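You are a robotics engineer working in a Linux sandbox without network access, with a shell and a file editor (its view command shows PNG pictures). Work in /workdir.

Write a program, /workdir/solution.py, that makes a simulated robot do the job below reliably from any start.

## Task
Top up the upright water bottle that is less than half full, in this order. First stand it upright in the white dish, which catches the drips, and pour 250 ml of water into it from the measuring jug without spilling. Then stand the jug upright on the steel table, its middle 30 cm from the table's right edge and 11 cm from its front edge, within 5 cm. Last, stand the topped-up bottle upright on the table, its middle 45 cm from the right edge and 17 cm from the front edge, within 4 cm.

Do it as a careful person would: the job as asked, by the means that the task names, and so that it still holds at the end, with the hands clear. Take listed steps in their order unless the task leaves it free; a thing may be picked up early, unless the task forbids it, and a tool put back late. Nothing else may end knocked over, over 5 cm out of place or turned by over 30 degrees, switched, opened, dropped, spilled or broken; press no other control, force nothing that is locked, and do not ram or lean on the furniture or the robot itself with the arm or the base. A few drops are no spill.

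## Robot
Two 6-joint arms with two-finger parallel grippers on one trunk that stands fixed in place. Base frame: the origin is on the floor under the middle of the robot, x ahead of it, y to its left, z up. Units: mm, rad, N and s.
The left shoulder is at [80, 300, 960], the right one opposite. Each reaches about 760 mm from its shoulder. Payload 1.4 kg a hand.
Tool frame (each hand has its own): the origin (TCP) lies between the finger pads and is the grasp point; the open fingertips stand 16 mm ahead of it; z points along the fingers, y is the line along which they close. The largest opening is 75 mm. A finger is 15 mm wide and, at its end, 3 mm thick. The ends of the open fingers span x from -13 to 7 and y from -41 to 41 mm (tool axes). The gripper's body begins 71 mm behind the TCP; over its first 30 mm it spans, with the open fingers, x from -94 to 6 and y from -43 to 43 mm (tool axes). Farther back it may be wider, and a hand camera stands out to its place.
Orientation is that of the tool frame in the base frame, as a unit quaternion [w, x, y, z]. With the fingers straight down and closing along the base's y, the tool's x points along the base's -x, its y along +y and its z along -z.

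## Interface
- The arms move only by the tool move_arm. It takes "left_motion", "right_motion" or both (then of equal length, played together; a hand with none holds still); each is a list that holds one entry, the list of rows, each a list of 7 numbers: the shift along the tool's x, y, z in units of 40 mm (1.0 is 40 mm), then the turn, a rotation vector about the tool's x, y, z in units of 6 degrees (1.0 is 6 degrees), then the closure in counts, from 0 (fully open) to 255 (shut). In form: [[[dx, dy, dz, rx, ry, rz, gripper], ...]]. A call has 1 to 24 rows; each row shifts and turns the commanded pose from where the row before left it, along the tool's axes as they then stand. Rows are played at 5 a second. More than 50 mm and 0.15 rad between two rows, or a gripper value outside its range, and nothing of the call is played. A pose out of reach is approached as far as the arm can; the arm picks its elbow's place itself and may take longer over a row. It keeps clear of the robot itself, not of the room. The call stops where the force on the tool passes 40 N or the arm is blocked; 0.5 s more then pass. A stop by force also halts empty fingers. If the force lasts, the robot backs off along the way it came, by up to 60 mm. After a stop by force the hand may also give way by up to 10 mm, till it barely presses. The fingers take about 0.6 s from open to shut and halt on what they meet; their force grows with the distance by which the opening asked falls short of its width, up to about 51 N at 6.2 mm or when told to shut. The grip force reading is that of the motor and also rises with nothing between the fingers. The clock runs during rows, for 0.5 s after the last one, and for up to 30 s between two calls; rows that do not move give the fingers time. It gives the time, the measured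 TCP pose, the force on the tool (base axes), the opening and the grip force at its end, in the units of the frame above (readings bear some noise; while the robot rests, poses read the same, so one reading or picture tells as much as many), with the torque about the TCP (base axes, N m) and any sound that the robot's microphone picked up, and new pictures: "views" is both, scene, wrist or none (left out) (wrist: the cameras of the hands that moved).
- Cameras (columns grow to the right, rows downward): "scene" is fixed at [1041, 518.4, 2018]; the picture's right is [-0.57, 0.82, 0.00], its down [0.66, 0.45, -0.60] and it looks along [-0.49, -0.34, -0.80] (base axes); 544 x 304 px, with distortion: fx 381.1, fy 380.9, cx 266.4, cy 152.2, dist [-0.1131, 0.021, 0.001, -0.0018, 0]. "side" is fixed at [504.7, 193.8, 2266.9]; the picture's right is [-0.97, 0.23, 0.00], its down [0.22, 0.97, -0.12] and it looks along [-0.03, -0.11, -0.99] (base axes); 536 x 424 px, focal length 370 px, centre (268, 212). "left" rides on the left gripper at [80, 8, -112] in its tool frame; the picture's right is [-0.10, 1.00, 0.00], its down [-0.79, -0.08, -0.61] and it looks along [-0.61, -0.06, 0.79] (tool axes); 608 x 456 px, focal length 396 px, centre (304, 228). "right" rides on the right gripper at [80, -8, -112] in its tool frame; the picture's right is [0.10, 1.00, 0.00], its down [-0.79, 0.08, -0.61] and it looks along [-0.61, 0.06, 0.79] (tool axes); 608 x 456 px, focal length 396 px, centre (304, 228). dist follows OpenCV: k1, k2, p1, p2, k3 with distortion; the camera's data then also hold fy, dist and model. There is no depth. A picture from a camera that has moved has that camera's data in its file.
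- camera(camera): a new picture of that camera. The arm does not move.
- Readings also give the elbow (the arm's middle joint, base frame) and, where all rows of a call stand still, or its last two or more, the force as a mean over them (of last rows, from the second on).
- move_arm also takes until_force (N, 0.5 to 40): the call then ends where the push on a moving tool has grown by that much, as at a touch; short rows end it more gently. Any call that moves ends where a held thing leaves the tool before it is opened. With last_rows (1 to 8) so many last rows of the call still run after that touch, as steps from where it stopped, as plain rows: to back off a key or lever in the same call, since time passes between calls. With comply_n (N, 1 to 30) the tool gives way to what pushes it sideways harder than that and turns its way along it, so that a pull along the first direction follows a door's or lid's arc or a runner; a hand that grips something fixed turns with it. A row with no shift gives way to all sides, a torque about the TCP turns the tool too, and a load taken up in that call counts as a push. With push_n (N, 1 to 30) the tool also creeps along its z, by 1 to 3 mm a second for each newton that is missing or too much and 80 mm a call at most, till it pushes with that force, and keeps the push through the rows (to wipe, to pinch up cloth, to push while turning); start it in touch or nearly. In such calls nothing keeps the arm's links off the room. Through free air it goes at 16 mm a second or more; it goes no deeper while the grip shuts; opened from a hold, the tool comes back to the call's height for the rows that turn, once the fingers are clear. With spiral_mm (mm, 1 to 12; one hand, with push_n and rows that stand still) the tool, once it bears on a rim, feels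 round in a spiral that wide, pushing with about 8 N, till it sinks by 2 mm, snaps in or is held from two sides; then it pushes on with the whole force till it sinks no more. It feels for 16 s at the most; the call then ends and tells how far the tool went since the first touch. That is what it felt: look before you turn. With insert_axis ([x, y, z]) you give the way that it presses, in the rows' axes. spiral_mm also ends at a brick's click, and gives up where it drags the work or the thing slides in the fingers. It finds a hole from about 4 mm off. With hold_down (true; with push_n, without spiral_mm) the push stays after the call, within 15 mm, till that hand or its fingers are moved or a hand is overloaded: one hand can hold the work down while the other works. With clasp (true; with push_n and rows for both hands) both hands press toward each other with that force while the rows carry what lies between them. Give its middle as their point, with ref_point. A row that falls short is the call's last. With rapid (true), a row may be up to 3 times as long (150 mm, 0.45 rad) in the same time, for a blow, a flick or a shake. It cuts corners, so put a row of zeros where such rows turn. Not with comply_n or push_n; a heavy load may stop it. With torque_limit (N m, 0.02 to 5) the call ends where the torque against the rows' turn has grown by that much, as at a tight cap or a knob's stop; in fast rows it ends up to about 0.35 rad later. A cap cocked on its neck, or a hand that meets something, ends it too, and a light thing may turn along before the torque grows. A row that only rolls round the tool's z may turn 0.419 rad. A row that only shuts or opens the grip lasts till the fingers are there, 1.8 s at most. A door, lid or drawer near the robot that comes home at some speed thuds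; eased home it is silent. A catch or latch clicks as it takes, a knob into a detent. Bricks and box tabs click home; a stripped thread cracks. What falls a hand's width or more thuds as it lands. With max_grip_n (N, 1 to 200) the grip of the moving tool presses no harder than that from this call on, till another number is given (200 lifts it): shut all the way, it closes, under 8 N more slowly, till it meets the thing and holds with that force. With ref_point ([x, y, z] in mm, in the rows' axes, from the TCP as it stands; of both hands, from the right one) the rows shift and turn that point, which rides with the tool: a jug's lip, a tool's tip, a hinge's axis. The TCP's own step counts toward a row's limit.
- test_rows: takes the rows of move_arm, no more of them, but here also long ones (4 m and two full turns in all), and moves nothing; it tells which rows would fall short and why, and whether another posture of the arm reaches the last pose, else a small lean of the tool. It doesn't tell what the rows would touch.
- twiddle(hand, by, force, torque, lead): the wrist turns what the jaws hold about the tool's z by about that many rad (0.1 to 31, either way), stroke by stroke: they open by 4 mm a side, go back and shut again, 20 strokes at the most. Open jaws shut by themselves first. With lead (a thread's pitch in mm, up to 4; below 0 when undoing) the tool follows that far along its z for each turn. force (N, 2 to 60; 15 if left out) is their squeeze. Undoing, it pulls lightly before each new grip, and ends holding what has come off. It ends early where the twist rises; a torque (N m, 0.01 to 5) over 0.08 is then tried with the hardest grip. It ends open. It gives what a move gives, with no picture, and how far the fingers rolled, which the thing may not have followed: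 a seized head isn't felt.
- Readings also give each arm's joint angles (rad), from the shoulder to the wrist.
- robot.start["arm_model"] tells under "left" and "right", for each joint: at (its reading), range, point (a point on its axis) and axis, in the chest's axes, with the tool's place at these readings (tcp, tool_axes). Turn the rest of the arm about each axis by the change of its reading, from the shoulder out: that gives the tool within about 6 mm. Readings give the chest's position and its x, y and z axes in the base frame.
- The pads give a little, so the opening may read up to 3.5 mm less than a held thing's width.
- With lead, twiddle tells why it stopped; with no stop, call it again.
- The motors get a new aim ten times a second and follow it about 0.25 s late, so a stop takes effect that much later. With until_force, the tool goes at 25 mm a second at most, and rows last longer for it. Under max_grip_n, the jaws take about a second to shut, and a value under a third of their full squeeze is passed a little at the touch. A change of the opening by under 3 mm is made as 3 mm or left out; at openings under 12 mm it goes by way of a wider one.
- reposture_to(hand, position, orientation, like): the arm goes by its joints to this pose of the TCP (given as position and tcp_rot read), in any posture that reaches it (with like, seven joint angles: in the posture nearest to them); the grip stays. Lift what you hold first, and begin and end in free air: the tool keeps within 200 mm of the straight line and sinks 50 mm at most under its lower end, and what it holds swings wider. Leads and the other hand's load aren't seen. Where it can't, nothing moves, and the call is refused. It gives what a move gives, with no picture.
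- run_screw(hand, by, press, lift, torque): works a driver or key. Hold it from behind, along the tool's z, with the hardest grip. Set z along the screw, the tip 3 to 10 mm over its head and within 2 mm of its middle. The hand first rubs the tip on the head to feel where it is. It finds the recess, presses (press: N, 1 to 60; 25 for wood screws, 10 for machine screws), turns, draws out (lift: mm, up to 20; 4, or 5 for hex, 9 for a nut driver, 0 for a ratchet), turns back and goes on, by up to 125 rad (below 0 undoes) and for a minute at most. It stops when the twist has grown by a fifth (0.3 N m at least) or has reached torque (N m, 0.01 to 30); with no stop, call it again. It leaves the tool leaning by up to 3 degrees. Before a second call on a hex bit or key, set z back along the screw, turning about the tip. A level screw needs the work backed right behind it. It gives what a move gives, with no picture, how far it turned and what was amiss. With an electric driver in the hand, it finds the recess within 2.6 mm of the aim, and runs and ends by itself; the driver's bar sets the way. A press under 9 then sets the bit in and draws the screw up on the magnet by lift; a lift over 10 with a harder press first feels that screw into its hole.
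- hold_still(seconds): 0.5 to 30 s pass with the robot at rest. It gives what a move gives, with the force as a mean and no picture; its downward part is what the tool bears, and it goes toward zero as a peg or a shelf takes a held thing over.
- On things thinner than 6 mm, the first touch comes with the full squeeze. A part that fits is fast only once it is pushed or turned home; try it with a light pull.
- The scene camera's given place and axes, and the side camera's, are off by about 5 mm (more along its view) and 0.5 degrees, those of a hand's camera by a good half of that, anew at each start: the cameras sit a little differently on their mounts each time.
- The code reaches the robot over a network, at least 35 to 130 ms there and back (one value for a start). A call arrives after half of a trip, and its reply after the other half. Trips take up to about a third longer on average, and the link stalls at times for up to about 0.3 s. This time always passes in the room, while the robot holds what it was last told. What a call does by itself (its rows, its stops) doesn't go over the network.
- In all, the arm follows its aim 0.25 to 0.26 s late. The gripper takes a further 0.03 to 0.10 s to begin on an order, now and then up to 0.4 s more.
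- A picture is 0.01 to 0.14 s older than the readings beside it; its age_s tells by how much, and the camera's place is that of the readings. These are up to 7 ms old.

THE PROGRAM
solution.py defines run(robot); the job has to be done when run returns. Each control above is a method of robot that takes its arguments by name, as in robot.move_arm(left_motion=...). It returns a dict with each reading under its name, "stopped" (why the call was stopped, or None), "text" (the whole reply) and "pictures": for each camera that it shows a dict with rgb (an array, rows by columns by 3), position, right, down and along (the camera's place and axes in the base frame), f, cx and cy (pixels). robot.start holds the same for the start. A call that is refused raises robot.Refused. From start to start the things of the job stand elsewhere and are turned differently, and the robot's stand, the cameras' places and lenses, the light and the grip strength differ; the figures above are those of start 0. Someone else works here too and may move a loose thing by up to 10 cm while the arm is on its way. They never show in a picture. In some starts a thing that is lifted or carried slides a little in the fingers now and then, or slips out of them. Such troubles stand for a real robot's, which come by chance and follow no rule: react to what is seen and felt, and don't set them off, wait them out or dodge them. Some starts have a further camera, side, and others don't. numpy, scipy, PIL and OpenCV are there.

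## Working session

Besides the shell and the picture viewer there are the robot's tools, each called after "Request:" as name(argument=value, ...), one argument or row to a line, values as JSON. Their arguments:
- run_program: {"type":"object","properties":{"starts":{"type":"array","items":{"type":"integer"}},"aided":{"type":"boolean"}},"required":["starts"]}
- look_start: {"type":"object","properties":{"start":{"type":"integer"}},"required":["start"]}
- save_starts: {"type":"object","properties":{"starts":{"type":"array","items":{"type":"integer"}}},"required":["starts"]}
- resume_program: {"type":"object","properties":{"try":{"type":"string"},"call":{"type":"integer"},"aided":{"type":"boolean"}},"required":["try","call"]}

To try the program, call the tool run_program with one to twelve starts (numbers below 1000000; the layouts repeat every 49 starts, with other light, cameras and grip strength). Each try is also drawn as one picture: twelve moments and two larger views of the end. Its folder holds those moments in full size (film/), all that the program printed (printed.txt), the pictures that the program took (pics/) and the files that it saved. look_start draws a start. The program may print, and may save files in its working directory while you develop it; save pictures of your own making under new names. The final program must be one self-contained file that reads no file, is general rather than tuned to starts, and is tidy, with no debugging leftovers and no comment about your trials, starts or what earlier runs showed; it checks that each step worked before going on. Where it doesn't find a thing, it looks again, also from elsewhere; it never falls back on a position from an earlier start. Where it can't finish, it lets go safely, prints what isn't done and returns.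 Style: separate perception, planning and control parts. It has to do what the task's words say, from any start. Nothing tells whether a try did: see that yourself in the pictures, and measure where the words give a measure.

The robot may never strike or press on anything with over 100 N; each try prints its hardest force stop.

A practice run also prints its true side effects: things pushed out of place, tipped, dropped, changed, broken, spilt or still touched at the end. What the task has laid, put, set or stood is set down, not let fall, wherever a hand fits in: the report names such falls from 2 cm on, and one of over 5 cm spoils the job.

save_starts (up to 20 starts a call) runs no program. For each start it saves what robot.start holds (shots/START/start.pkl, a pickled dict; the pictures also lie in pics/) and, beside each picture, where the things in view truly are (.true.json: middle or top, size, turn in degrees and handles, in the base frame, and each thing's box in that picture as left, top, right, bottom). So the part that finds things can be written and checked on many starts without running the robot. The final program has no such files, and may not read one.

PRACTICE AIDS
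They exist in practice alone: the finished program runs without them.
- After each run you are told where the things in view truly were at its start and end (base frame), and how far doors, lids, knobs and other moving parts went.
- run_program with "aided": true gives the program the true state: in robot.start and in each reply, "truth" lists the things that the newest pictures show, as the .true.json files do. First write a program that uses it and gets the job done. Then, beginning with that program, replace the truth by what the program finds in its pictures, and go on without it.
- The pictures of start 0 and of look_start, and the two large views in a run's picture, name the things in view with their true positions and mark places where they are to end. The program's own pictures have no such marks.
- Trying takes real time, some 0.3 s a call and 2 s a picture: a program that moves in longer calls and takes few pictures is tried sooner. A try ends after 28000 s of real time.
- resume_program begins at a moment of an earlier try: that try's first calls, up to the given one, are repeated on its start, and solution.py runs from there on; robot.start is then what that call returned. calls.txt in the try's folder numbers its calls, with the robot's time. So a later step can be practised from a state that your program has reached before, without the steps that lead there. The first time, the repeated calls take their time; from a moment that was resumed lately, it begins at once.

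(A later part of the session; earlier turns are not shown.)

```bash
cd /workdir && ls && wc -l src/* && cat build.sh wd.py ed.py && cat src/00* src/10*
```

```text
__pycache__
build.sh
cal1.pkl
cal1.py
cal2.py
cal3.py
cal4.py
cal5.pkl
cal5.py
cal6.py
cal7.py
ctl0.py
ctl1.py
ctl2.py
dev.py
devlog.py
e1.py
e2.py
e3.py
ed.py
ex1.py
ex2.py
ex3.py
ex4.py
ex5.py
ex6.py
ex7.py
ex8.py
ex9.py
kin.py
mock.py
mock0.py
mock2.py
mont.py
old
par.pkl
pics
rec.py
ref16.pkl
runs
shots
solution.py
src
start0
strip.py
summ.py
t1.py
t10.py
t11.py
t12.py
t13.py
t14.py
t15.py
t16.py
t17.py
t18.py
t19.py
t2.py
t20.py
t21.py
t22.py
t23.py
t24.py
t25.py
t26.py
t27.py
t28.py
t29.py
t3.py
t30.py
t31.py
t32.py
t33.py
t34.py
t35.py
t36.py
t37.py
t38.py
t39.py
t4.py
t40.py
t41.py
t42.py
t5.py
t6.py
t7.py
t8.py
t9.py
v
wd.py
yawc.pkl
    27 src/00_head.py
   199 src/10_geometry.py
   221 src/20_shapes.py
   288 src/30_edges.py
   218 src/50_world.py
   204 src/55_lookout.py
   372 src/60_plan.py
   120 src/70_arm.py
   160 src/80_skills.py
   124 src/85_pour.py
   231 src/90_job.py
  2164 total
#!/bin/bash
# ./build.sh [extra dev files]  -> solution.py ; with no args the final file
cd /workdir
if [ $# -eq 0 ]; then cat src/*.py > solution.py; else cat wd.py src/*.py "$@" > solution.py; fi
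python3 -m py_compile solution.py && wc -l solution.py
import signal
def _timeout(*_): raise SystemExit('watchdog')
signal.signal(signal.SIGALRM,_timeout); signal.alarm(1700)
def sub(p,a,b,n=1):
    p=p if p.startswith('/') else '/workdir/'+p
    s=open(p).read();assert a in s,(p,a);open(p,'w').write(s.replace(a,b,n))
def cut(p,a,b,new):
    "replace from the start of a up to the start of b (None: the end)"
    p=p if p.startswith('/') else '/workdir/'+p
    s=open(p).read();i=s.index(a);j=len(s) if b is None else s.index(b,i+1);open(p,'w').write(s[:i]+new+s[j:])
"""Tops up the part-filled water bottle with 250 ml from the measuring jug.

Perception fits the contours of the dish, the bottle, the jug and the table to the pictures of
the hand cameras, and one filter estimates their places together with the errors of both arms.
Planning picks views, grips, places and routes from that estimate. Control moves the soft arms,
pours by the water level seen in the bottle, and checks each step before it takes the next.
Units: mm, rad, N, s and ml.
"""
from collections import namedtuple

import cv2
import numpy as np
from scipy.linalg import block_diag
from scipy.spatial.transform import Rotation

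HANDS = ("left", "right")
AMOUNT = 250.0
JUG_GOAL, JUG_LEEWAY = np.array([110.0, 300.0, 0.0]), 50.0  # from the table's front right corner
BOTTLE_GOAL, BOTTLE_LEEWAY = np.array([170.0, 450.0, 0.0]), 40.0
DISH_LEEWAY = 50.0
RANDOM = np.random.default_rng(0)


class Setback(Exception):
    """A step did not work out; the job looks again and plans anew."""


# ======================================================================================
# Geometry (poses are 4 by 4 frames, or arrays of them)
# ======================================================================================

rad = np.radians
UP = np.array([0.0, 0.0, 1.0])


def norm(v):
    return np.sqrt(np.einsum("...c,...c->...", v, v))


def unit(v):
    v = np.asarray(v, float)
    return v / (norm(v)[..., None] + 1e-12)


def wrap(angle):
    return (angle + np.pi) % (2 * np.pi) - np.pi


def heading(angle):
    return np.stack([np.cos(angle), np.sin(angle), np.zeros(np.shape(angle))], -1)


def bearing(v):
    return np.arctan2(v[..., 1], v[..., 0])


def skew(v):
    return np.cross(np.eye(3), np.asarray(v)[..., None, :])


def rotation(vector):
    angle = norm(np.asarray(vector, float))[..., None, None]
    cross = skew(unit(vector))
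    return np.eye(3) + np.sin(angle) * cross + (1 - np.cos(angle)) * cross @ cross


def nearest_rotation(matrix):
    u, _, vt = np.linalg.svd(matrix)
    return u @ vt


def pose(position=(0, 0, 0), axes=np.eye(3)):
    result = np.zeros(np.broadcast_shapes(np.shape(position)[:-1], np.shape(axes)[:-2]) + (4, 4))
    result[..., :3, :3], result[..., :3, 3], result[..., 3, 3] = axes, position, 1
    return result


def origin(frame):
    return frame[..., :3, 3]


def inverse(frame):
    back = frame[..., :3, :3].swapaxes(-1, -2)
    return pose(-(back @ frame[..., :3, 3:])[..., 0], back)


def apply(frame, points):
    points = np.asarray(points, float)
    moved = np.atleast_2d(points) @ frame[..., :3, :3].swapaxes(-1, -2) + frame[..., None, :3, 3]
    return moved[..., 0, :] if points.ndim == 1 else moved


def shifted(frame, shift):
    return pose(origin(frame) + shift, frame[..., :3, :3])


def nudged(frame, step):
    """The frame after a shift (3 numbers) and a turn (3 numbers) along its own axes."""
    return frame @ pose(step[..., :3], rotation(step[..., 3:]))


def step_between(a, b):
    """The step for which nudged(a, step) is b."""
    change = inverse(a) @ b
    turn = Rotation.from_matrix(change[..., :3, :3].reshape(-1, 3, 3)).as_rotvec()
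    return np.concatenate([origin(change), turn.reshape(origin(change).shape)], -1)


def line_between(a, b, count):
    """So many poses on the straight way from a to b, without a itself."""
    shares = np.arange(1, count + 1)[:, None] / count
    return nudged(a[..., None, :, :], step_between(a, b)[..., None, :] * shares)


def adjoint(frame):
    """Turns a small step along the frame's own axes into one along the outer axes."""
    axes = frame[:3, :3]
    return np.block([[axes, skew(origin(frame)) @ axes], [np.zeros((3, 3)), axes]])


def standing(position, yaw=0.0):
    return pose(position, rotation(np.multiply.outer(yaw, UP)))


def yaw_of(frame):
    return bearing(frame[..., :3, 0])


def tilt_of(frame):
    return np.arccos(np.clip(frame[..., 2, 2], -1, 1))


def apart(a, b):
    """The level distance between two points."""
    return norm((a - b)[..., :2])


def tool_pose(position, azimuth, pitch):
    """A tool that points toward the azimuth, dips by the pitch and closes level."""
    return standing(position, azimuth) @ pose(axes=rotation(np.multiply.outer(pitch + np.pi / 2, (0, 1, 0))))


def combinations(*choices):
    """For each list of choices, its value in every combination with the others."""
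    return [grid.ravel() for grid in np.meshgrid(*choices, indexing="ij")]


def lattice(xs, ys, zs=(0,)):
    return np.stack(combinations(xs, ys, zs), 1).astype(float)


def circle(radius, height, count):
    """Points of a level circle, with their outward directions."""
    outward = heading(np.arange(count) * 2 * np.pi / count)
    return outward * radius + UP * height, outward


def resampled(line, spacing):
    """Evenly spaced points of a polyline, with its directions there."""
    line = np.asarray(line, float)
    length = np.r_[0, np.cumsum(norm(np.diff(line, axis=0)))]
    at = np.linspace(0, length[-1], int(length[-1] / spacing) + 2)
    points = np.stack([np.interp(at, length, column) for column in line.T], 1)
    return points, unit(np.gradient(points, axis=0))


class Chain:
    """The joints of one arm. A posture is six joint angles."""
    JOINTS = [0, 1, 3, 4, 5, 6]
    STIFFNESS = np.array([80, 80, 80, 10, 10, 10]) * 1e3  # N mm for each rad
    LEAST_ELBOW = 0.5

    def __init__(self, model, chest):
        def column(key):
            return np.array(model[key], float)[self.JOINTS]

        self.zero = column("at")
        self.low, self.high = column("range").T
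        self.low[2] = self.LEAST_ELBOW - 0.06
        self.points, self.axes = apply(chest, column("point")), unit(column("axis") @ chest[:3, :3].T)
        self.tool = chest @ pose(model["tcp"], nearest_rotation(np.transpose(model["tool_axes"])))
        self.screws = np.zeros((6, 4, 4))
        self.screws[:, :3, :3], self.screws[:, :3, 3] = skew(self.axes), np.cross(self.points, self.axes)

    def forward(self, posture):
        """The tool's pose, and a point and the direction of each joint's axis."""
        angles = (posture - self.zero)[..., None, None]
        moves = np.eye(4) + np.sin(angles) * self.screws + (1 - np.cos(angles)) * (self.screws @ self.screws)
        for k in range(1, 6):
            moves[..., k, :, :] = moves[..., k - 1, :, :] @ moves[..., k, :, :]
        turns = moves[..., :3, :3]
        return (moves[..., 5, :, :] @ self.tool, (turns @ self.points[..., None])[..., 0] + origin(moves),
                (turns @ self.axes[..., None])[..., 0])

    def solve(self, tools):
        """The postures for these tool poses, joint ranges aside, and by how much they miss."""
        posture = np.broadcast_to([0, 0.4, 1.5, 0.2, np.pi / 2, 0], tools.shape[:-2] + (6,)).copy()
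        wrist = apply(tools, (-43, 0, -200))
        turn = bearing(wrist - self.points[0]) - bearing(self.points[3] - self.points[0])
        posture[..., 0] = self.zero[0] + turn * self.axes[0, 2]
        for count in range(12):
            tool, points, axes = self.forward(posture)
            twist = np.cross(tool[..., :3, :3], tools[..., :3, :3], axis=-2).sum(-1) / 2
            error = np.concatenate([origin(tools) - origin(tool), 200 * twist], -1)
            if norm(error).max() < 0.02:
                break
            rows = np.concatenate([np.cross(axes, origin(tool)[..., None, :] - points), 200 * axes], -1)
            rows[..., 2, :] *= (posture[..., 2:3] > self.LEAST_ELBOW) | (count < 8)
            step = np.linalg.solve(rows @ rows.swapaxes(-1, -2) + 25 * np.eye(6), rows @ error[..., None])[..., 0]
            posture += step / np.maximum(np.abs(step).max(-1, keepdims=True) / 0.6, 1)
            posture[..., 2] = np.maximum(posture[..., 2], self.LEAST_ELBOW)
        return posture, norm(error)

    def margin(self, posture):
        """How far a posture is from the joints' limits, and from having the wrist over the shoulder."""
        links = np.diff(self.points[:4], axis=0) @ (heading(self.zero[0]) + 1j * UP)
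        bends = np.cumsum((posture - self.zero)[..., :3] * (0, 1, 1), -1)
        reach = (links * np.exp(-1j * bends)).real.sum(-1)
        return np.minimum(np.minimum(posture - self.low, self.high - posture).min(-1), (reach - 60) / 400)

    def sag(self, posture, centre):
        """How far each joint gives way to 1 N that hangs at this point of the tool."""
        tool, points, axes = self.forward(posture)
        return np.cross(axes, origin(tool @ pose(centre))[..., None, :] - points)[..., 2] / self.STIFFNESS
```

```bash
cd /workdir && cat src/20* src/30*
```

```text
# ======================================================================================
# Perception: the shapes of the things (origin in the middle of the foot, z up)
# ======================================================================================

EDGE, BRIGHT, BLUE, RIDGE, GLINT = range(5)  # how a contour shows in a picture


def labelled(points, normals, kind):
    """A contour: its points, their outward normals across the line of sight, and their kinds."""
    return points, normals, np.full(len(points), kind)


def curve_contour(eye, points, directions, outward, kind):
    normals = unit(np.cross(points - eye, directions))
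    normals *= np.where((normals * outward).sum(1) < 0, -1, 1)[:, None]
    return labelled(points, normals, kind)


def ring_contour(eye, radius, height, count, kind):
    points, outward = circle(radius, height, count)
    return curve_contour(eye, points, np.cross(UP, outward), outward, kind)


def joined(*contours):
    return [np.concatenate(column) for column in zip(*contours)]


def chosen(contour, keep):
    return [column[keep] for column in contour]


class Solid:
    """A body of revolution, given by (radius, height) pairs from the foot up."""
    HULL = ()  # upright cylinders (x, radius, bottom, top) that enclose the whole thing
    BLUENESS = (-0.6, 0.35)  # the range of log(blue / red) in its middle
    ROUND = True

    def __init__(self, profile, spacing):
        self.samples, directions = resampled(profile, spacing)
        self.slopes = -directions[:, 0] / np.maximum(directions[:, 1], 1e-3)
        self.axis = np.outer(np.linspace(0.1, 0.85, 12) * profile[-1][1], UP)
        self.skin = np.concatenate([circle(radius, height, radius // 7 + 1)[0] + (x, 0, 0)
                                    for x, radius, bottom, top in self.HULL
                                    for height in np.linspace(bottom, top, (top - bottom) // 70 + 2)])

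    def radius_at(self, height):
        return np.interp(height, self.samples[:, 1], self.samples[:, 0], left=-99, right=-99)

    def distance(self, points):
        x, radius, bottom, top = np.transpose(self.HULL)
        beside = np.hypot(points[..., :1] - x, points[..., 1:2]) - radius
        beyond = np.maximum(bottom - points[..., 2:], points[..., 2:] - top)
        return box_distance(np.stack([beside, beyond], -1)).min(-1)

    def covers(self, eye, points, margin, in_front=True):
        """Whether the lines of sight to the points pass through the body."""
        rays = points - eye
        radii, heights = self.samples.T
        rise = np.where(np.abs(rays[:, 2:]) < 1e-6, 1e-6, rays[:, 2:])
        nearest = -(rays[:, :2] @ eye[:2])[:, None] / (rays[:, :2] ** 2).sum(1, keepdims=True)
        reach = np.c_[(heights - eye[2]) / rise, nearest]
        limits = np.c_[np.broadcast_to(radii, (len(rays), len(radii))), self.radius_at(eye[2] + nearest * rise)]
        inside = (norm(eye[:2] + reach[..., None] * rays[:, None, :2]) < limits + margin) & (reach > 0)
        return (inside & (reach < 1) if in_front else inside).any(1)

    def silhouette(self, eye, kind):
        radii, heights = self.samples.T
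        cosine = (radii - self.slopes * (eye[2] - heights)) / max(norm(eye[:2]), 1e-3)
        keep = np.tile(np.abs(cosine) < 1, 2)
        half = np.arccos(np.clip(cosine, -1, 1))
        outward = heading(bearing(eye) + np.r_[half, -half])[:, :2]
        points = np.c_[outward * np.tile(radii, 2)[:, None], np.tile(heights, 2)][keep]
        return labelled(points, unit(np.c_[outward, np.tile(self.slopes, 2)])[keep], kind)

    def outer(self, eye, *contours):
        """Those contour points that stand against the background."""
        contour = joined(*contours)
        return chosen(contour, ~self.covers(eye, contour[0], -0.4, in_front=False))


def box_distance(excess):
    """The signed distance to a box, from how far a point lies outside it along each axis."""
    return norm(np.maximum(excess, 0)) + np.minimum(excess.max(-1), 0)


class Dish(Solid):
    HULL = [(0, 61, 0, 41)]
    FLOOR = np.array([0.0, 0.0, 4.0])
    SLACK = 22.0  # between its wall and a bottle in its middle

    def __init__(self):
        super().__init__([(50.7, 0), (58.5, 38)], 5)

    def contours(self, eye):
        return joined(ring_contour(eye, 61.2, 40, 64, BRIGHT),
                      self.outer(eye, self.silhouette(eye, EDGE), ring_contour(eye, 50.7, 0, 28, EDGE)))


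class Bottle(Solid):
    HULL = [(0, 32, 0, 195), (0, 16, 195, 233)]
    BLUENESS = (0.05, 3)
    MOUTH = np.array([0.0, 0.0, 232.5])
    WALL, EMPTY_WEIGHT = 1.5, 0.25

    def __init__(self):
        super().__init__([(28.3, 1.5), (31.7, 6.5), (31.9, 48), (31.6, 86), (31.2, 98), (29.6, 110),
                          (27.6, 122), (25.4, 134), (26.5, 146), (29.1, 158), (31.4, 170), (31.3, 182),
                          (28.5, 192), (22.5, 200), (17.6, 206), (12.2, 211), (12.9, 220), (12.6, 232)], 4)
        self.levels = np.arange(3.0, 232.0)
        self.volumes = np.cumsum(np.pi * (self.radius_at(self.levels) - self.WALL) ** 2) / 1000

    def volume(self, level):
        return np.interp(level, self.levels, self.volumes)

    def level(self, volume):
        return np.interp(volume, self.volumes, self.levels)

    def contours(self, eye):
        return self.outer(eye, self.silhouette(eye, BLUE), ring_contour(eye, 28.3, 1.2, 36, BLUE),
                          ring_contour(eye, 12.6, 232.5, 32, BLUE))


class BareJug(Solid):
    """The jug without its spout and handle, for as long as their direction is unknown."""
    HULL = [(0, 105, 0, 145)]
    HEIGHT, SLANT, SPOUT = 144.8, 0.0675, 0.0

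    def __init__(self):
        super().__init__([(50.6, 1.7), (59.9, 139.3)], 7)
        angles = np.linspace(-np.pi, np.pi, 361)
        spout = self.SPOUT * np.exp(-np.abs(angles / 0.3) ** 1.93)
        rim = heading(angles) * (58.6 + spout)[:, None] + UP * self.HEIGHT
        self.rim, self.front_rim = resampled(rim, 4.5), resampled(rim[160:201], 4.5)
        heights = np.r_[8:112:7, 112:143:3][:, None]
        radii = 50.5 + self.SLANT * heights + spout * np.clip((heights - 122) / 22.8, 0, 1) ** 1.2
        self.wall = heading(angles) * radii[..., None] + UP * heights[..., None]
        self.wall_normals = unit(np.cross(np.gradient(self.wall, axis=1), np.gradient(self.wall, axis=0)))

    def contours(self, eye):
        points, directions = self.rim
        rim = curve_contour(eye, points, directions, points * (1, 1, 0), RIDGE)
        facing = (self.wall_normals * (self.wall - eye)).sum(-1)
        grazed = np.nonzero(facing[:, 1:] * facing[:, :-1] < 0)
        return joined(rim, self.outer(eye, labelled(self.wall[grazed], self.wall_normals[grazed], EDGE),
                                      ring_contour(eye, 50.6, 1.7, 48, EDGE)))


class Jug(BareJug):
    """x points to the spout; the handle's bar stands on the other side."""
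    HULL = [(0, 56, 0, 75), (0, 60, 75, 145), (60, 11, 125, 145), (-93, 12, 28, 136), (-72, 12, 122, 137)]
    SPOUT, EMPTY_WEIGHT, ROUND = 11.6, 1.0, False
    MIDDLE = np.array([-8.0, 0.0, 0.0])
    LIP = np.array([70.3, 0.0, BareJug.HEIGHT])
    FRONT = np.array([LIP, (58.7, 0, 122), (50.6, 0, 0)])  # the wall under the lip

    def __init__(self):
        super().__init__()
        self.bar = resampled([(-60, 0, 129.6), (-84.5, 0, 131), (-93, 0, 127.4), (-96.4, 0, 119), (-93, 0, 32)], 5)
        self.tilts = rad(np.arange(0, 96, 2))
        self.capacities = np.array([self._capacity(tilt) for tilt in self.tilts])

    def _capacity(self, tilt):
        x, z, _ = lattice(np.arange(-59, 60, 2), np.arange(5, 145, 2)).T
        widths = 2 * np.sqrt(np.maximum((47.4 + self.SLANT * z) ** 2 - x ** 2, 0))
        depths = (self.LIP[2] - z) * np.cos(tilt) - (self.LIP[0] - x) * np.sin(tilt)
        return (widths * np.clip(depths / 2 + 0.5, 0, 1)).sum() * 4 / 1000

    def capacity(self, tilt):
        """How much it holds at this tilt."""
        return np.interp(tilt, self.tilts, self.capacities)

    def brimming_tilt(self, volume):
        return np.interp(-volume, -self.capacities, self.tilts)

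    def bar_sides(self, eye):
        """The bar's middle line, the direction across it as seen, and the way to its contour."""
        points, directions = self.bar
        across = unit(np.cross(points - eye, directions))
        axes = np.array([5.6, 11.3, 5.6])
        return points, across, axes ** 2 * across / norm(axes * across)[..., None]

    def contours(self, eye):
        points, across, reach = self.bar_sides(eye)
        bar = joined(labelled(points + reach, across, EDGE), labelled(points - reach, -across, EDGE))
        return joined(super().contours(eye), chosen(bar, ~self.covers(eye, bar[0], 1)))


class TableTop:
    """The origin is the front right corner. The front edge and a seam near the right edge glint."""
    ROUND = False

    def __init__(self, width):
        lines = [((0, 0), (0, width), GLINT), ((0, 38), (250, 38), GLINT), ((0, 0), (210, 0), EDGE)]
        self.lines = [(*resampled(np.c_[(start, end), (0, 0)], 6), kind) for start, end, kind in lines]

    def contours(self, eye):
        return joined(*(curve_contour(eye, points, directions, np.cross(directions, UP), kind)
                        for points, directions, kind in self.lines))


class Balls:
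    """An arm, as far as it hides things."""

    def __init__(self, centres, radii):
        self.centres, self.radii = centres, radii

    def covers(self, eye, points, margin):
        return (self.sight_gaps(eye, points) < margin).any(-1)

    def sight_gaps(self, eye, points):
        """By how much each line of sight misses each ball."""
        rays, centres = (points - eye)[..., None, :], self.centres - eye[..., None, :]
        shares = np.clip((rays * centres).sum(-1) / norm(rays) ** 2, 0, 1)
        return norm(rays * shares[..., None] - centres) - self.radii


TABLE, CORNER = TableTop(1200), TableTop(250)
DISH, BOTTLE, JUG, BARE_JUG = Dish(), Bottle(), Jug(), BareJug()
WATER_WEIGHT = 0.00981  # N for each ml


# ======================================================================================
# Perception: pictures, and the fit of a shape's contours to their edges
# ======================================================================================

# The own gripper in the left hand's picture, wide open and shut (the right one is mirrored).
FINGERS_OPEN = np.array([
    [(197, 188), (158, 238), (36, 350), (25, 378), (100, 456), (207, 456), (208, 205)],
    [(403, 170), (447, 218), (557, 303), (603, 380), (560, 456), (432, 456), (397, 200)]])
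FINGERS_SHUT = np.array([
    [(299, 178), (275, 228), (197, 335), (186, 362), (170, 456), (315, 456), (305, 195)],
    [(305, 178), (335, 226), (418, 318), (440, 372), (520, 456), (315, 456), (300, 195)]])
RACK = np.array([(110, 424), (305, 418), (305, 366), (590, 348), (560, 456), (110, 456)])
RACK_SHUT = np.array([(90, 412), (175, 378), (450, 356), (525, 395), (525, 456), (90, 456)])


class Picture:
    """One camera picture with its lens, the pixels not hidden by the hand, and its edges."""

    def __init__(self, name, data, opening=75.0, scale=1.0):
        self.name = name
        self.frame = pose(data["position"], nearest_rotation(np.c_[data["right"], data["down"], data["along"]]))
        self.focal = np.array([data["f"], data.get("fy", data["f"])]) * scale
        self.centre = np.array([data["cx"], data["cy"]]) * scale - 0.5
        self.distortion = data.get("dist")
        self.rgb = cv2.resize(np.asarray(data["rgb"], np.uint8), None, fx=scale, fy=scale, interpolation=cv2.INTER_AREA)
        self.log = np.log(cv2.GaussianBlur(self.rgb.astype(np.float32), (0, 0), 0.8) + 20)
        self.clear = self._clear_pixels(opening)
        self._maps = {}

    def _clear_pixels(self, opening):
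        hidden = np.zeros((456, 608), np.uint8)
        share = np.clip(opening / 75, 0, 1)
        for part in [*(FINGERS_OPEN * share + FINGERS_SHUT * (1 - share)), RACK * share + RACK_SHUT * (1 - share)]:
            cv2.fillPoly(hidden, [np.int32(part)], 1)
        hidden = cv2.flip(hidden, 1) if self.name == "right" else hidden
        hidden = cv2.dilate(hidden, cv2.getStructuringElement(cv2.MORPH_ELLIPSE, (27, 27)))
        hidden = cv2.resize(hidden, self.rgb.shape[1::-1], interpolation=cv2.INTER_NEAREST)
        hidden[:3], hidden[-3:], hidden[:, :3], hidden[:, -3:] = 1, 1, 1, 1
        return hidden == 0

    def pixels(self, points):
        """Where points, given in the camera's frame, show."""
        xy = points[..., :2] / np.maximum(points[..., 2:], 1.0)
        if self.distortion is not None:
            k1, k2, p1, p2, k3 = self.distortion
            x, y = xy[..., 0], xy[..., 1]
            r2 = np.minimum(x * x + y * y, 1.5)
            scale = 1 + r2 * (k1 + r2 * (k2 + r2 * k3))
            xy = np.stack([x * scale + 2 * p1 * x * y + p2 * (r2 + 2 * x * x),
                           y * scale + 2 * p2 * x * y + p1 * (r2 + 2 * y * y)], -1)
        return xy * self.focal + self.centre

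    def lookup(self, image, pixels):
        """The nearest pixel's value; the border's for what lies outside."""
        rows, columns = self.clear.shape
        return image[..., np.clip(np.rint(pixels[..., 1]), 0, rows - 1).astype(int),
                     np.clip(np.rint(pixels[..., 0]), 0, columns - 1).astype(int)]

    def sees(self, points, blockers=()):
        """Which points show. blockers are (solid, pose in the camera's frame) pairs."""
        seen = (points[..., 2] > 30) & self.lookup(self.clear, self.pixels(points))
        for solid, frame in blockers:
            back = inverse(frame)
            seen &= ~solid.covers(origin(back), apply(back, points.reshape(-1, 3)), margin=3).reshape(seen.shape)
        return seen

    def depth_in_view(self, points):
        """How many pixels the points show inside the clear part of the picture (below 0 outside)."""
        if "depth" not in self._maps:
            inner, outer = (cv2.distanceTransform(np.uint8(mask), cv2.DIST_L2, 3) for mask in (self.clear, ~self.clear))
            self._maps["depth"] = inner - outer
        pixels = self.pixels(points)
        beyond = norm(pixels - np.clip(pixels, 0, self.clear.shape[::-1]))
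        return np.maximum(self.lookup(self._maps["depth"], pixels) - beyond, -1000) - 1000 * (points[..., 2] < 30)

    def sample(self, pixels):
        """Log colours at sub-pixel places (an array of rows by columns by 2)."""
        pixels = np.ascontiguousarray(np.clip(pixels, -9999, 9999), np.float32)
        return cv2.remap(self.log, pixels, None, cv2.INTER_LINEAR, borderMode=cv2.BORDER_REPLICATE)

    def strength(self, kinds, pixels, normals, offsets):
        """Evidence (0 to 1) for each contour point at each offset along its outward normal."""
        along = normals[:, ::-1] * (1, -1)
        line = pixels[:, None] + offsets[:, None] * normals[:, None]

        def band(across):
            places = line + across * normals[:, None]
            return [self.sample(places + side * along[:, None]) for side in (-2, 0, 2)]

        def mean(across):
            return sum(band(across)) / 3

        before, middle, after = band(0)
        middle = (before + middle + after) / 3
        return edge_evidence(kinds[:, None], mean(-1) - mean(1), (after - before) / 2,
                             middle - mean(-2.5), middle - mean(2.5))

    def coarse_map(self, kind, sector):
        """Evidence near each pixel for a contour whose normal lies in one of 16 sectors."""
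        sector %= 16 if kind in (BRIGHT, BLUE) else 8
        if (kind, sector) not in self._maps:
            normal = heading(sector * np.pi / 8)[:2]
            along = normal[::-1] * (1, -1)

            def moved(image, by):
                return cv2.warpAffine(image, np.c_[np.eye(2), -by], image.shape[1::-1],
                                      borderMode=cv2.BORDER_REPLICATE)

            before, after = moved(self.log, -2 * along), moved(self.log, 2 * along)
            mean = (before + self.log + after) / 3
            sides = [mean - moved(mean, side * normal) for side in (-2.5, 2.5)] if kind >= RIDGE else [0, 0]
            evidence = edge_evidence(kind, moved(mean, -normal) - moved(mean, normal),
                                     (after - before) / 2, *sides)
            evidence = cv2.GaussianBlur(cv2.dilate(evidence, np.ones((3, 3))), (0, 0), 1.2)
            evidence -= 0.7 * cv2.blur(evidence, (21, 21))
            self._maps[kind, sector] = np.where(self.clear, evidence, 0.04).astype(np.float16)
        return self._maps[kind, sector]


def edge_evidence(kinds, fall, drift, over_inside, over_outside):
    """Rates colour changes across (fall) and along (drift) a contour, by the contour's kind."""
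    def size(change):
        return np.sqrt(np.einsum("...c,...c->...", change, change) / 3)

    def light(change):
        return (change[..., 0] + change[..., 1] + change[..., 2]) / 3

    rules = {
        EDGE: lambda: size(fall) / 0.05,
        BRIGHT: lambda: light(fall) / 0.10,
        BLUE: lambda: np.maximum(fall[..., 2] - fall[..., 0], 0) / 0.14 + size(fall) / 0.16,
        RIDGE: lambda: np.minimum(light(over_inside), light(over_outside)) / 0.035,
        GLINT: lambda: (np.abs(light(over_inside + over_outside)) - np.abs(light(over_inside - over_outside))
                        + 2 * size(drift)) / 0.2,
    }
    value = sum((kinds == kind) * rules[kind]() for kind in np.unique(kinds).tolist())
    value = np.maximum(value - size(drift) / 0.12, 0).astype(np.float32)
    return value / (1 + value)


class Outline:
    """The visible contour points of a shape in a picture, and how they move with its pose."""

    def __init__(self, picture, shape, frame, blockers=()):
        """frame is the shape's pose in the camera's frame."""
        points, normals, kinds = shape.contours(origin(inverse(frame)))
        seen = apply(frame, points)
        keep = picture.sees(seen, blockers)
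        self.share = keep.mean() if len(keep) else 0.0
        points, self.kinds, seen = points[keep], kinds[keep], seen[keep]
        self.pixels = picture.pixels(seen)
        self.normals = unit((normals[keep] @ frame[:3, :3].T)[:, :2])
        axes = np.broadcast_to(np.eye(3), (len(seen), 3, 3))
        motion = np.concatenate([axes, np.cross(axes, points[:, None])], 1) @ frame[:3, :3].T
        steps = np.array([0.1, 0.1, 0.1, 1e-3, 1e-3, 1e-3])[:, None]
        self.flow = (picture.pixels(seen[:, None] + motion * steps) - self.pixels[:, None]) / steps

    def coarse_scores(self, picture, steps):
        """How well the contours meet edges after each of these small steps of the pose."""
        pixels = self.pixels + np.einsum("hk,nkc->hnc", steps, self.flow)
        sectors = np.rint(np.arctan2(self.normals[:, 1], self.normals[:, 0]) * 8 / np.pi).astype(int) % 16
        total = np.zeros(len(steps))
        for kind, sector in set(zip(self.kinds.tolist(), sectors.tolist())):
            group = (self.kinds == kind) & (sectors == sector)
            total += picture.lookup(picture.coarse_map(kind, sector), pixels[:, group]).sum(1, dtype=float)
        return total / max(len(self.pixels), 1)

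    def matches(self, picture, reach):
        """For each point: the offset (pixels) to the best edge within reach, and its evidence."""
        offsets = np.arange(-reach - 0.5, reach + 0.6, 0.5)
        evidence = picture.strength(self.kinds, self.pixels, self.normals, offsets)
        inner = evidence[:, 1:-1]
        peaks = inner * (inner >= evidence[:, :-2]) * (inner >= evidence[:, 2:])
        best = 1 + np.argmax(peaks * np.exp(-0.5 * (offsets[1:-1] / reach) ** 2), 1)
        low, top, high = (evidence[np.arange(len(best)), best + k] for k in (-1, 0, 1))
        fine = np.clip(0.25 * (high - low) / np.maximum(2 * top - low - high, 1e-6), -0.25, 0.25)
        return offsets[best] + fine, peaks[np.arange(len(best)), best - 1]


Fit = namedtuple("Fit", "frame information pull score share surprise")
Fit.__doc__ = """A shape's fitted pose in the camera's frame. information and pull are the normal
equations of the edges alone, for a step from that pose; share tells how much of the contours is
in view, and surprise how many standard deviations the pose lies off the expected one."""


def refine_fit(picture, shape, expected, spread, step, blockers=(), reaches=(4, 3, 2, 1.5, 1.5)):
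    """Draws a shape's contours onto the nearest edges, beginning a step off the expected pose."""
    prior = np.linalg.inv(spread)
    for reach in reaches:
        outline = Outline(picture, shape, nudged(expected, step), blockers)
        if len(outline.pixels) < 12:
            return None
        offsets, evidence = outline.matches(picture, reach)
        rows = np.einsum("nkc,nc->nk", outline.flow, outline.normals)
        change = np.zeros(6)
        for _ in range(4):
            closeness = 1 / (1 + ((offsets - rows @ change) / (0.5 * reach)) ** 2) ** 2
            weights = evidence ** 2 * closeness * min(1.0, 100 / len(rows)) / 0.8 ** 2
            information = rows.T @ (rows * weights[:, None])
            pull = rows.T @ (weights * (offsets + rows @ step))
            change = np.linalg.solve(information + prior, pull) - step
        step = step + change
    beside = picture.strength(outline.kinds, outline.pixels, outline.normals, np.array([-8., -5., 5., 8.]))
    score = np.mean(evidence * np.sqrt(closeness)) - 0.7 * np.mean(beside)
    return Fit(nudged(expected, step), information, pull - information @ step, score, outline.share,
               np.sqrt(step @ prior @ step))


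def fit_shape(picture, shape, expected, spread, blockers=(), tries=4):
    """The best fit of a shape near its expected pose (with covariance spread), or None."""
    outline = Outline(picture, shape, expected, blockers)
    if len(outline.pixels) < 12:
        return None
    root = np.linalg.cholesky(spread)
    gain = np.einsum("nkc,kj->jnc", outline.flow, root).reshape(6, -1) / np.sqrt(len(outline.pixels))
    axes, sizes, _ = np.linalg.svd(gain, full_matrices=False)
    root = root @ axes

    def rate(draws):
        return outline.coarse_scores(picture, draws @ root.T) - 0.004 * (draws ** 2).sum(-1)

    draws = np.r_[np.zeros((1, 6)), RANDOM.normal(size=(int(np.clip(np.prod(1 + sizes[:3]) * 3, 100, 5000)), 6))]
    draws[:, :3] *= 1.3
    scores, seeds = rate(draws), []
    for _ in range(tries):
        best = draws[np.argmax(scores)]
        scores[norm((draws - best) * sizes) < 6] = -9
        for width in (3.0, 2.0, 1.5, 1.0):
            near = best + np.r_[np.zeros((1, 6)), RANDOM.normal(size=(80, 6)) * np.minimum(width / (sizes + 1e-9), 0.7)]
            best = near[np.argmax(rate(near))]
        if all(norm((best - seed) * sizes) > 1.5 for seed in seeds):
            seeds.append(best)
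        if scores.max() == -9:
            break
    fits = [refine_fit(picture, shape, expected, spread, root @ seed, blockers) for seed in seeds]
    return max(filter(None, fits), key=lambda fit: fit.score - 0.004 * fit.surprise ** 2, default=None)


def scan(picture, shape, plane, low, high, blockers, count):
    """The likeliest poses (in the camera's frame) of a shape that stands on a part of a plane."""
    tile, found = 60, []
    offsets = lattice(np.arange(-30, 30, 4), np.arange(-30, 30, 4), (-8, 0, 8))
    for middle in lattice(*(np.arange(low[k] + tile / 2, high[k] + tile / 2, tile) for k in (0, 1))):
        if picture.sees(apply(plane, middle + shape.skin)).mean() < 0.4:
            continue
        outline = Outline(picture, shape, plane @ pose(middle), blockers)
        scores = outline.coarse_scores(picture, np.c_[offsets, 0 * offsets]) * np.sqrt(outline.share)
        found.append((scores.max(), middle + offsets[np.argmax(scores)]))
    spots = []
    for _, spot in sorted(found, key=lambda entry: -entry[0]):
        if all(apart(spot, other) > 20 for other in spots):
            spots.append(spot)
    return [plane @ pose(spot) for spot in spots[:count]]


def tinted_share(picture, shape, frame, blockers):
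    """How much of a shape's middle shows in the right colour."""
    points = apply(frame, shape.axis)
    colours = picture.sample(picture.pixels(points)[None])[0]
    blueness = colours[:, 2] - colours[:, 0]
    wrong = (blueness < shape.BLUENESS[0]) | (blueness > shape.BLUENESS[1])
    return 1 - np.mean(wrong & picture.sees(points, blockers))


YAWS = rad(np.arange(0, 360, 3))


def yaw_votes(picture, frame, blockers):
    """For the jug turned by each of YAWS about the frame's z: the evidence that its handle shows as a
    pale band, and that its rim bulges to the spout."""
    frames = frame @ standing((0, 0, 0), YAWS)
    eyes = origin(inverse(frames))[:, None]
    points, _, reach = JUG.bar_sides(eyes)
    middles = picture.pixels(apply(frames, points))
    halves = picture.pixels(apply(frames, points + reach)) - middles
    inside = sum(picture.sample(middles + side * (halves - unit(halves))) for side in (-1, 0, 1)) / 3
    outside = np.maximum(*(picture.sample(middles + side * (halves + 2.5 * unit(halves))) for side in (-1, 1)))
    seen = picture.sees(apply(frames, points), [*blockers, (JUG, frame)])
    votes = (np.clip((inside - outside)[..., 0] / 0.1, -1, 1) * seen).mean(1)
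    for shape, weight in ((JUG, 0.7), (BARE_JUG, -0.7)):
        points, directions = shape.front_rim
        normals = unit((np.cross(points - eyes, directions) @ frames[:, :3, :3].swapaxes(1, 2))[..., :2]).reshape(-1, 2)
        points = apply(frames, points).reshape(-1, 3)
        ridges = picture.strength(np.full(len(points), RIDGE), picture.pixels(points), normals, np.arange(-1.0, 2))
        votes += weight * (ridges.max(1) * picture.sees(points, blockers)).reshape(len(YAWS), -1).mean(1)
    return votes
```

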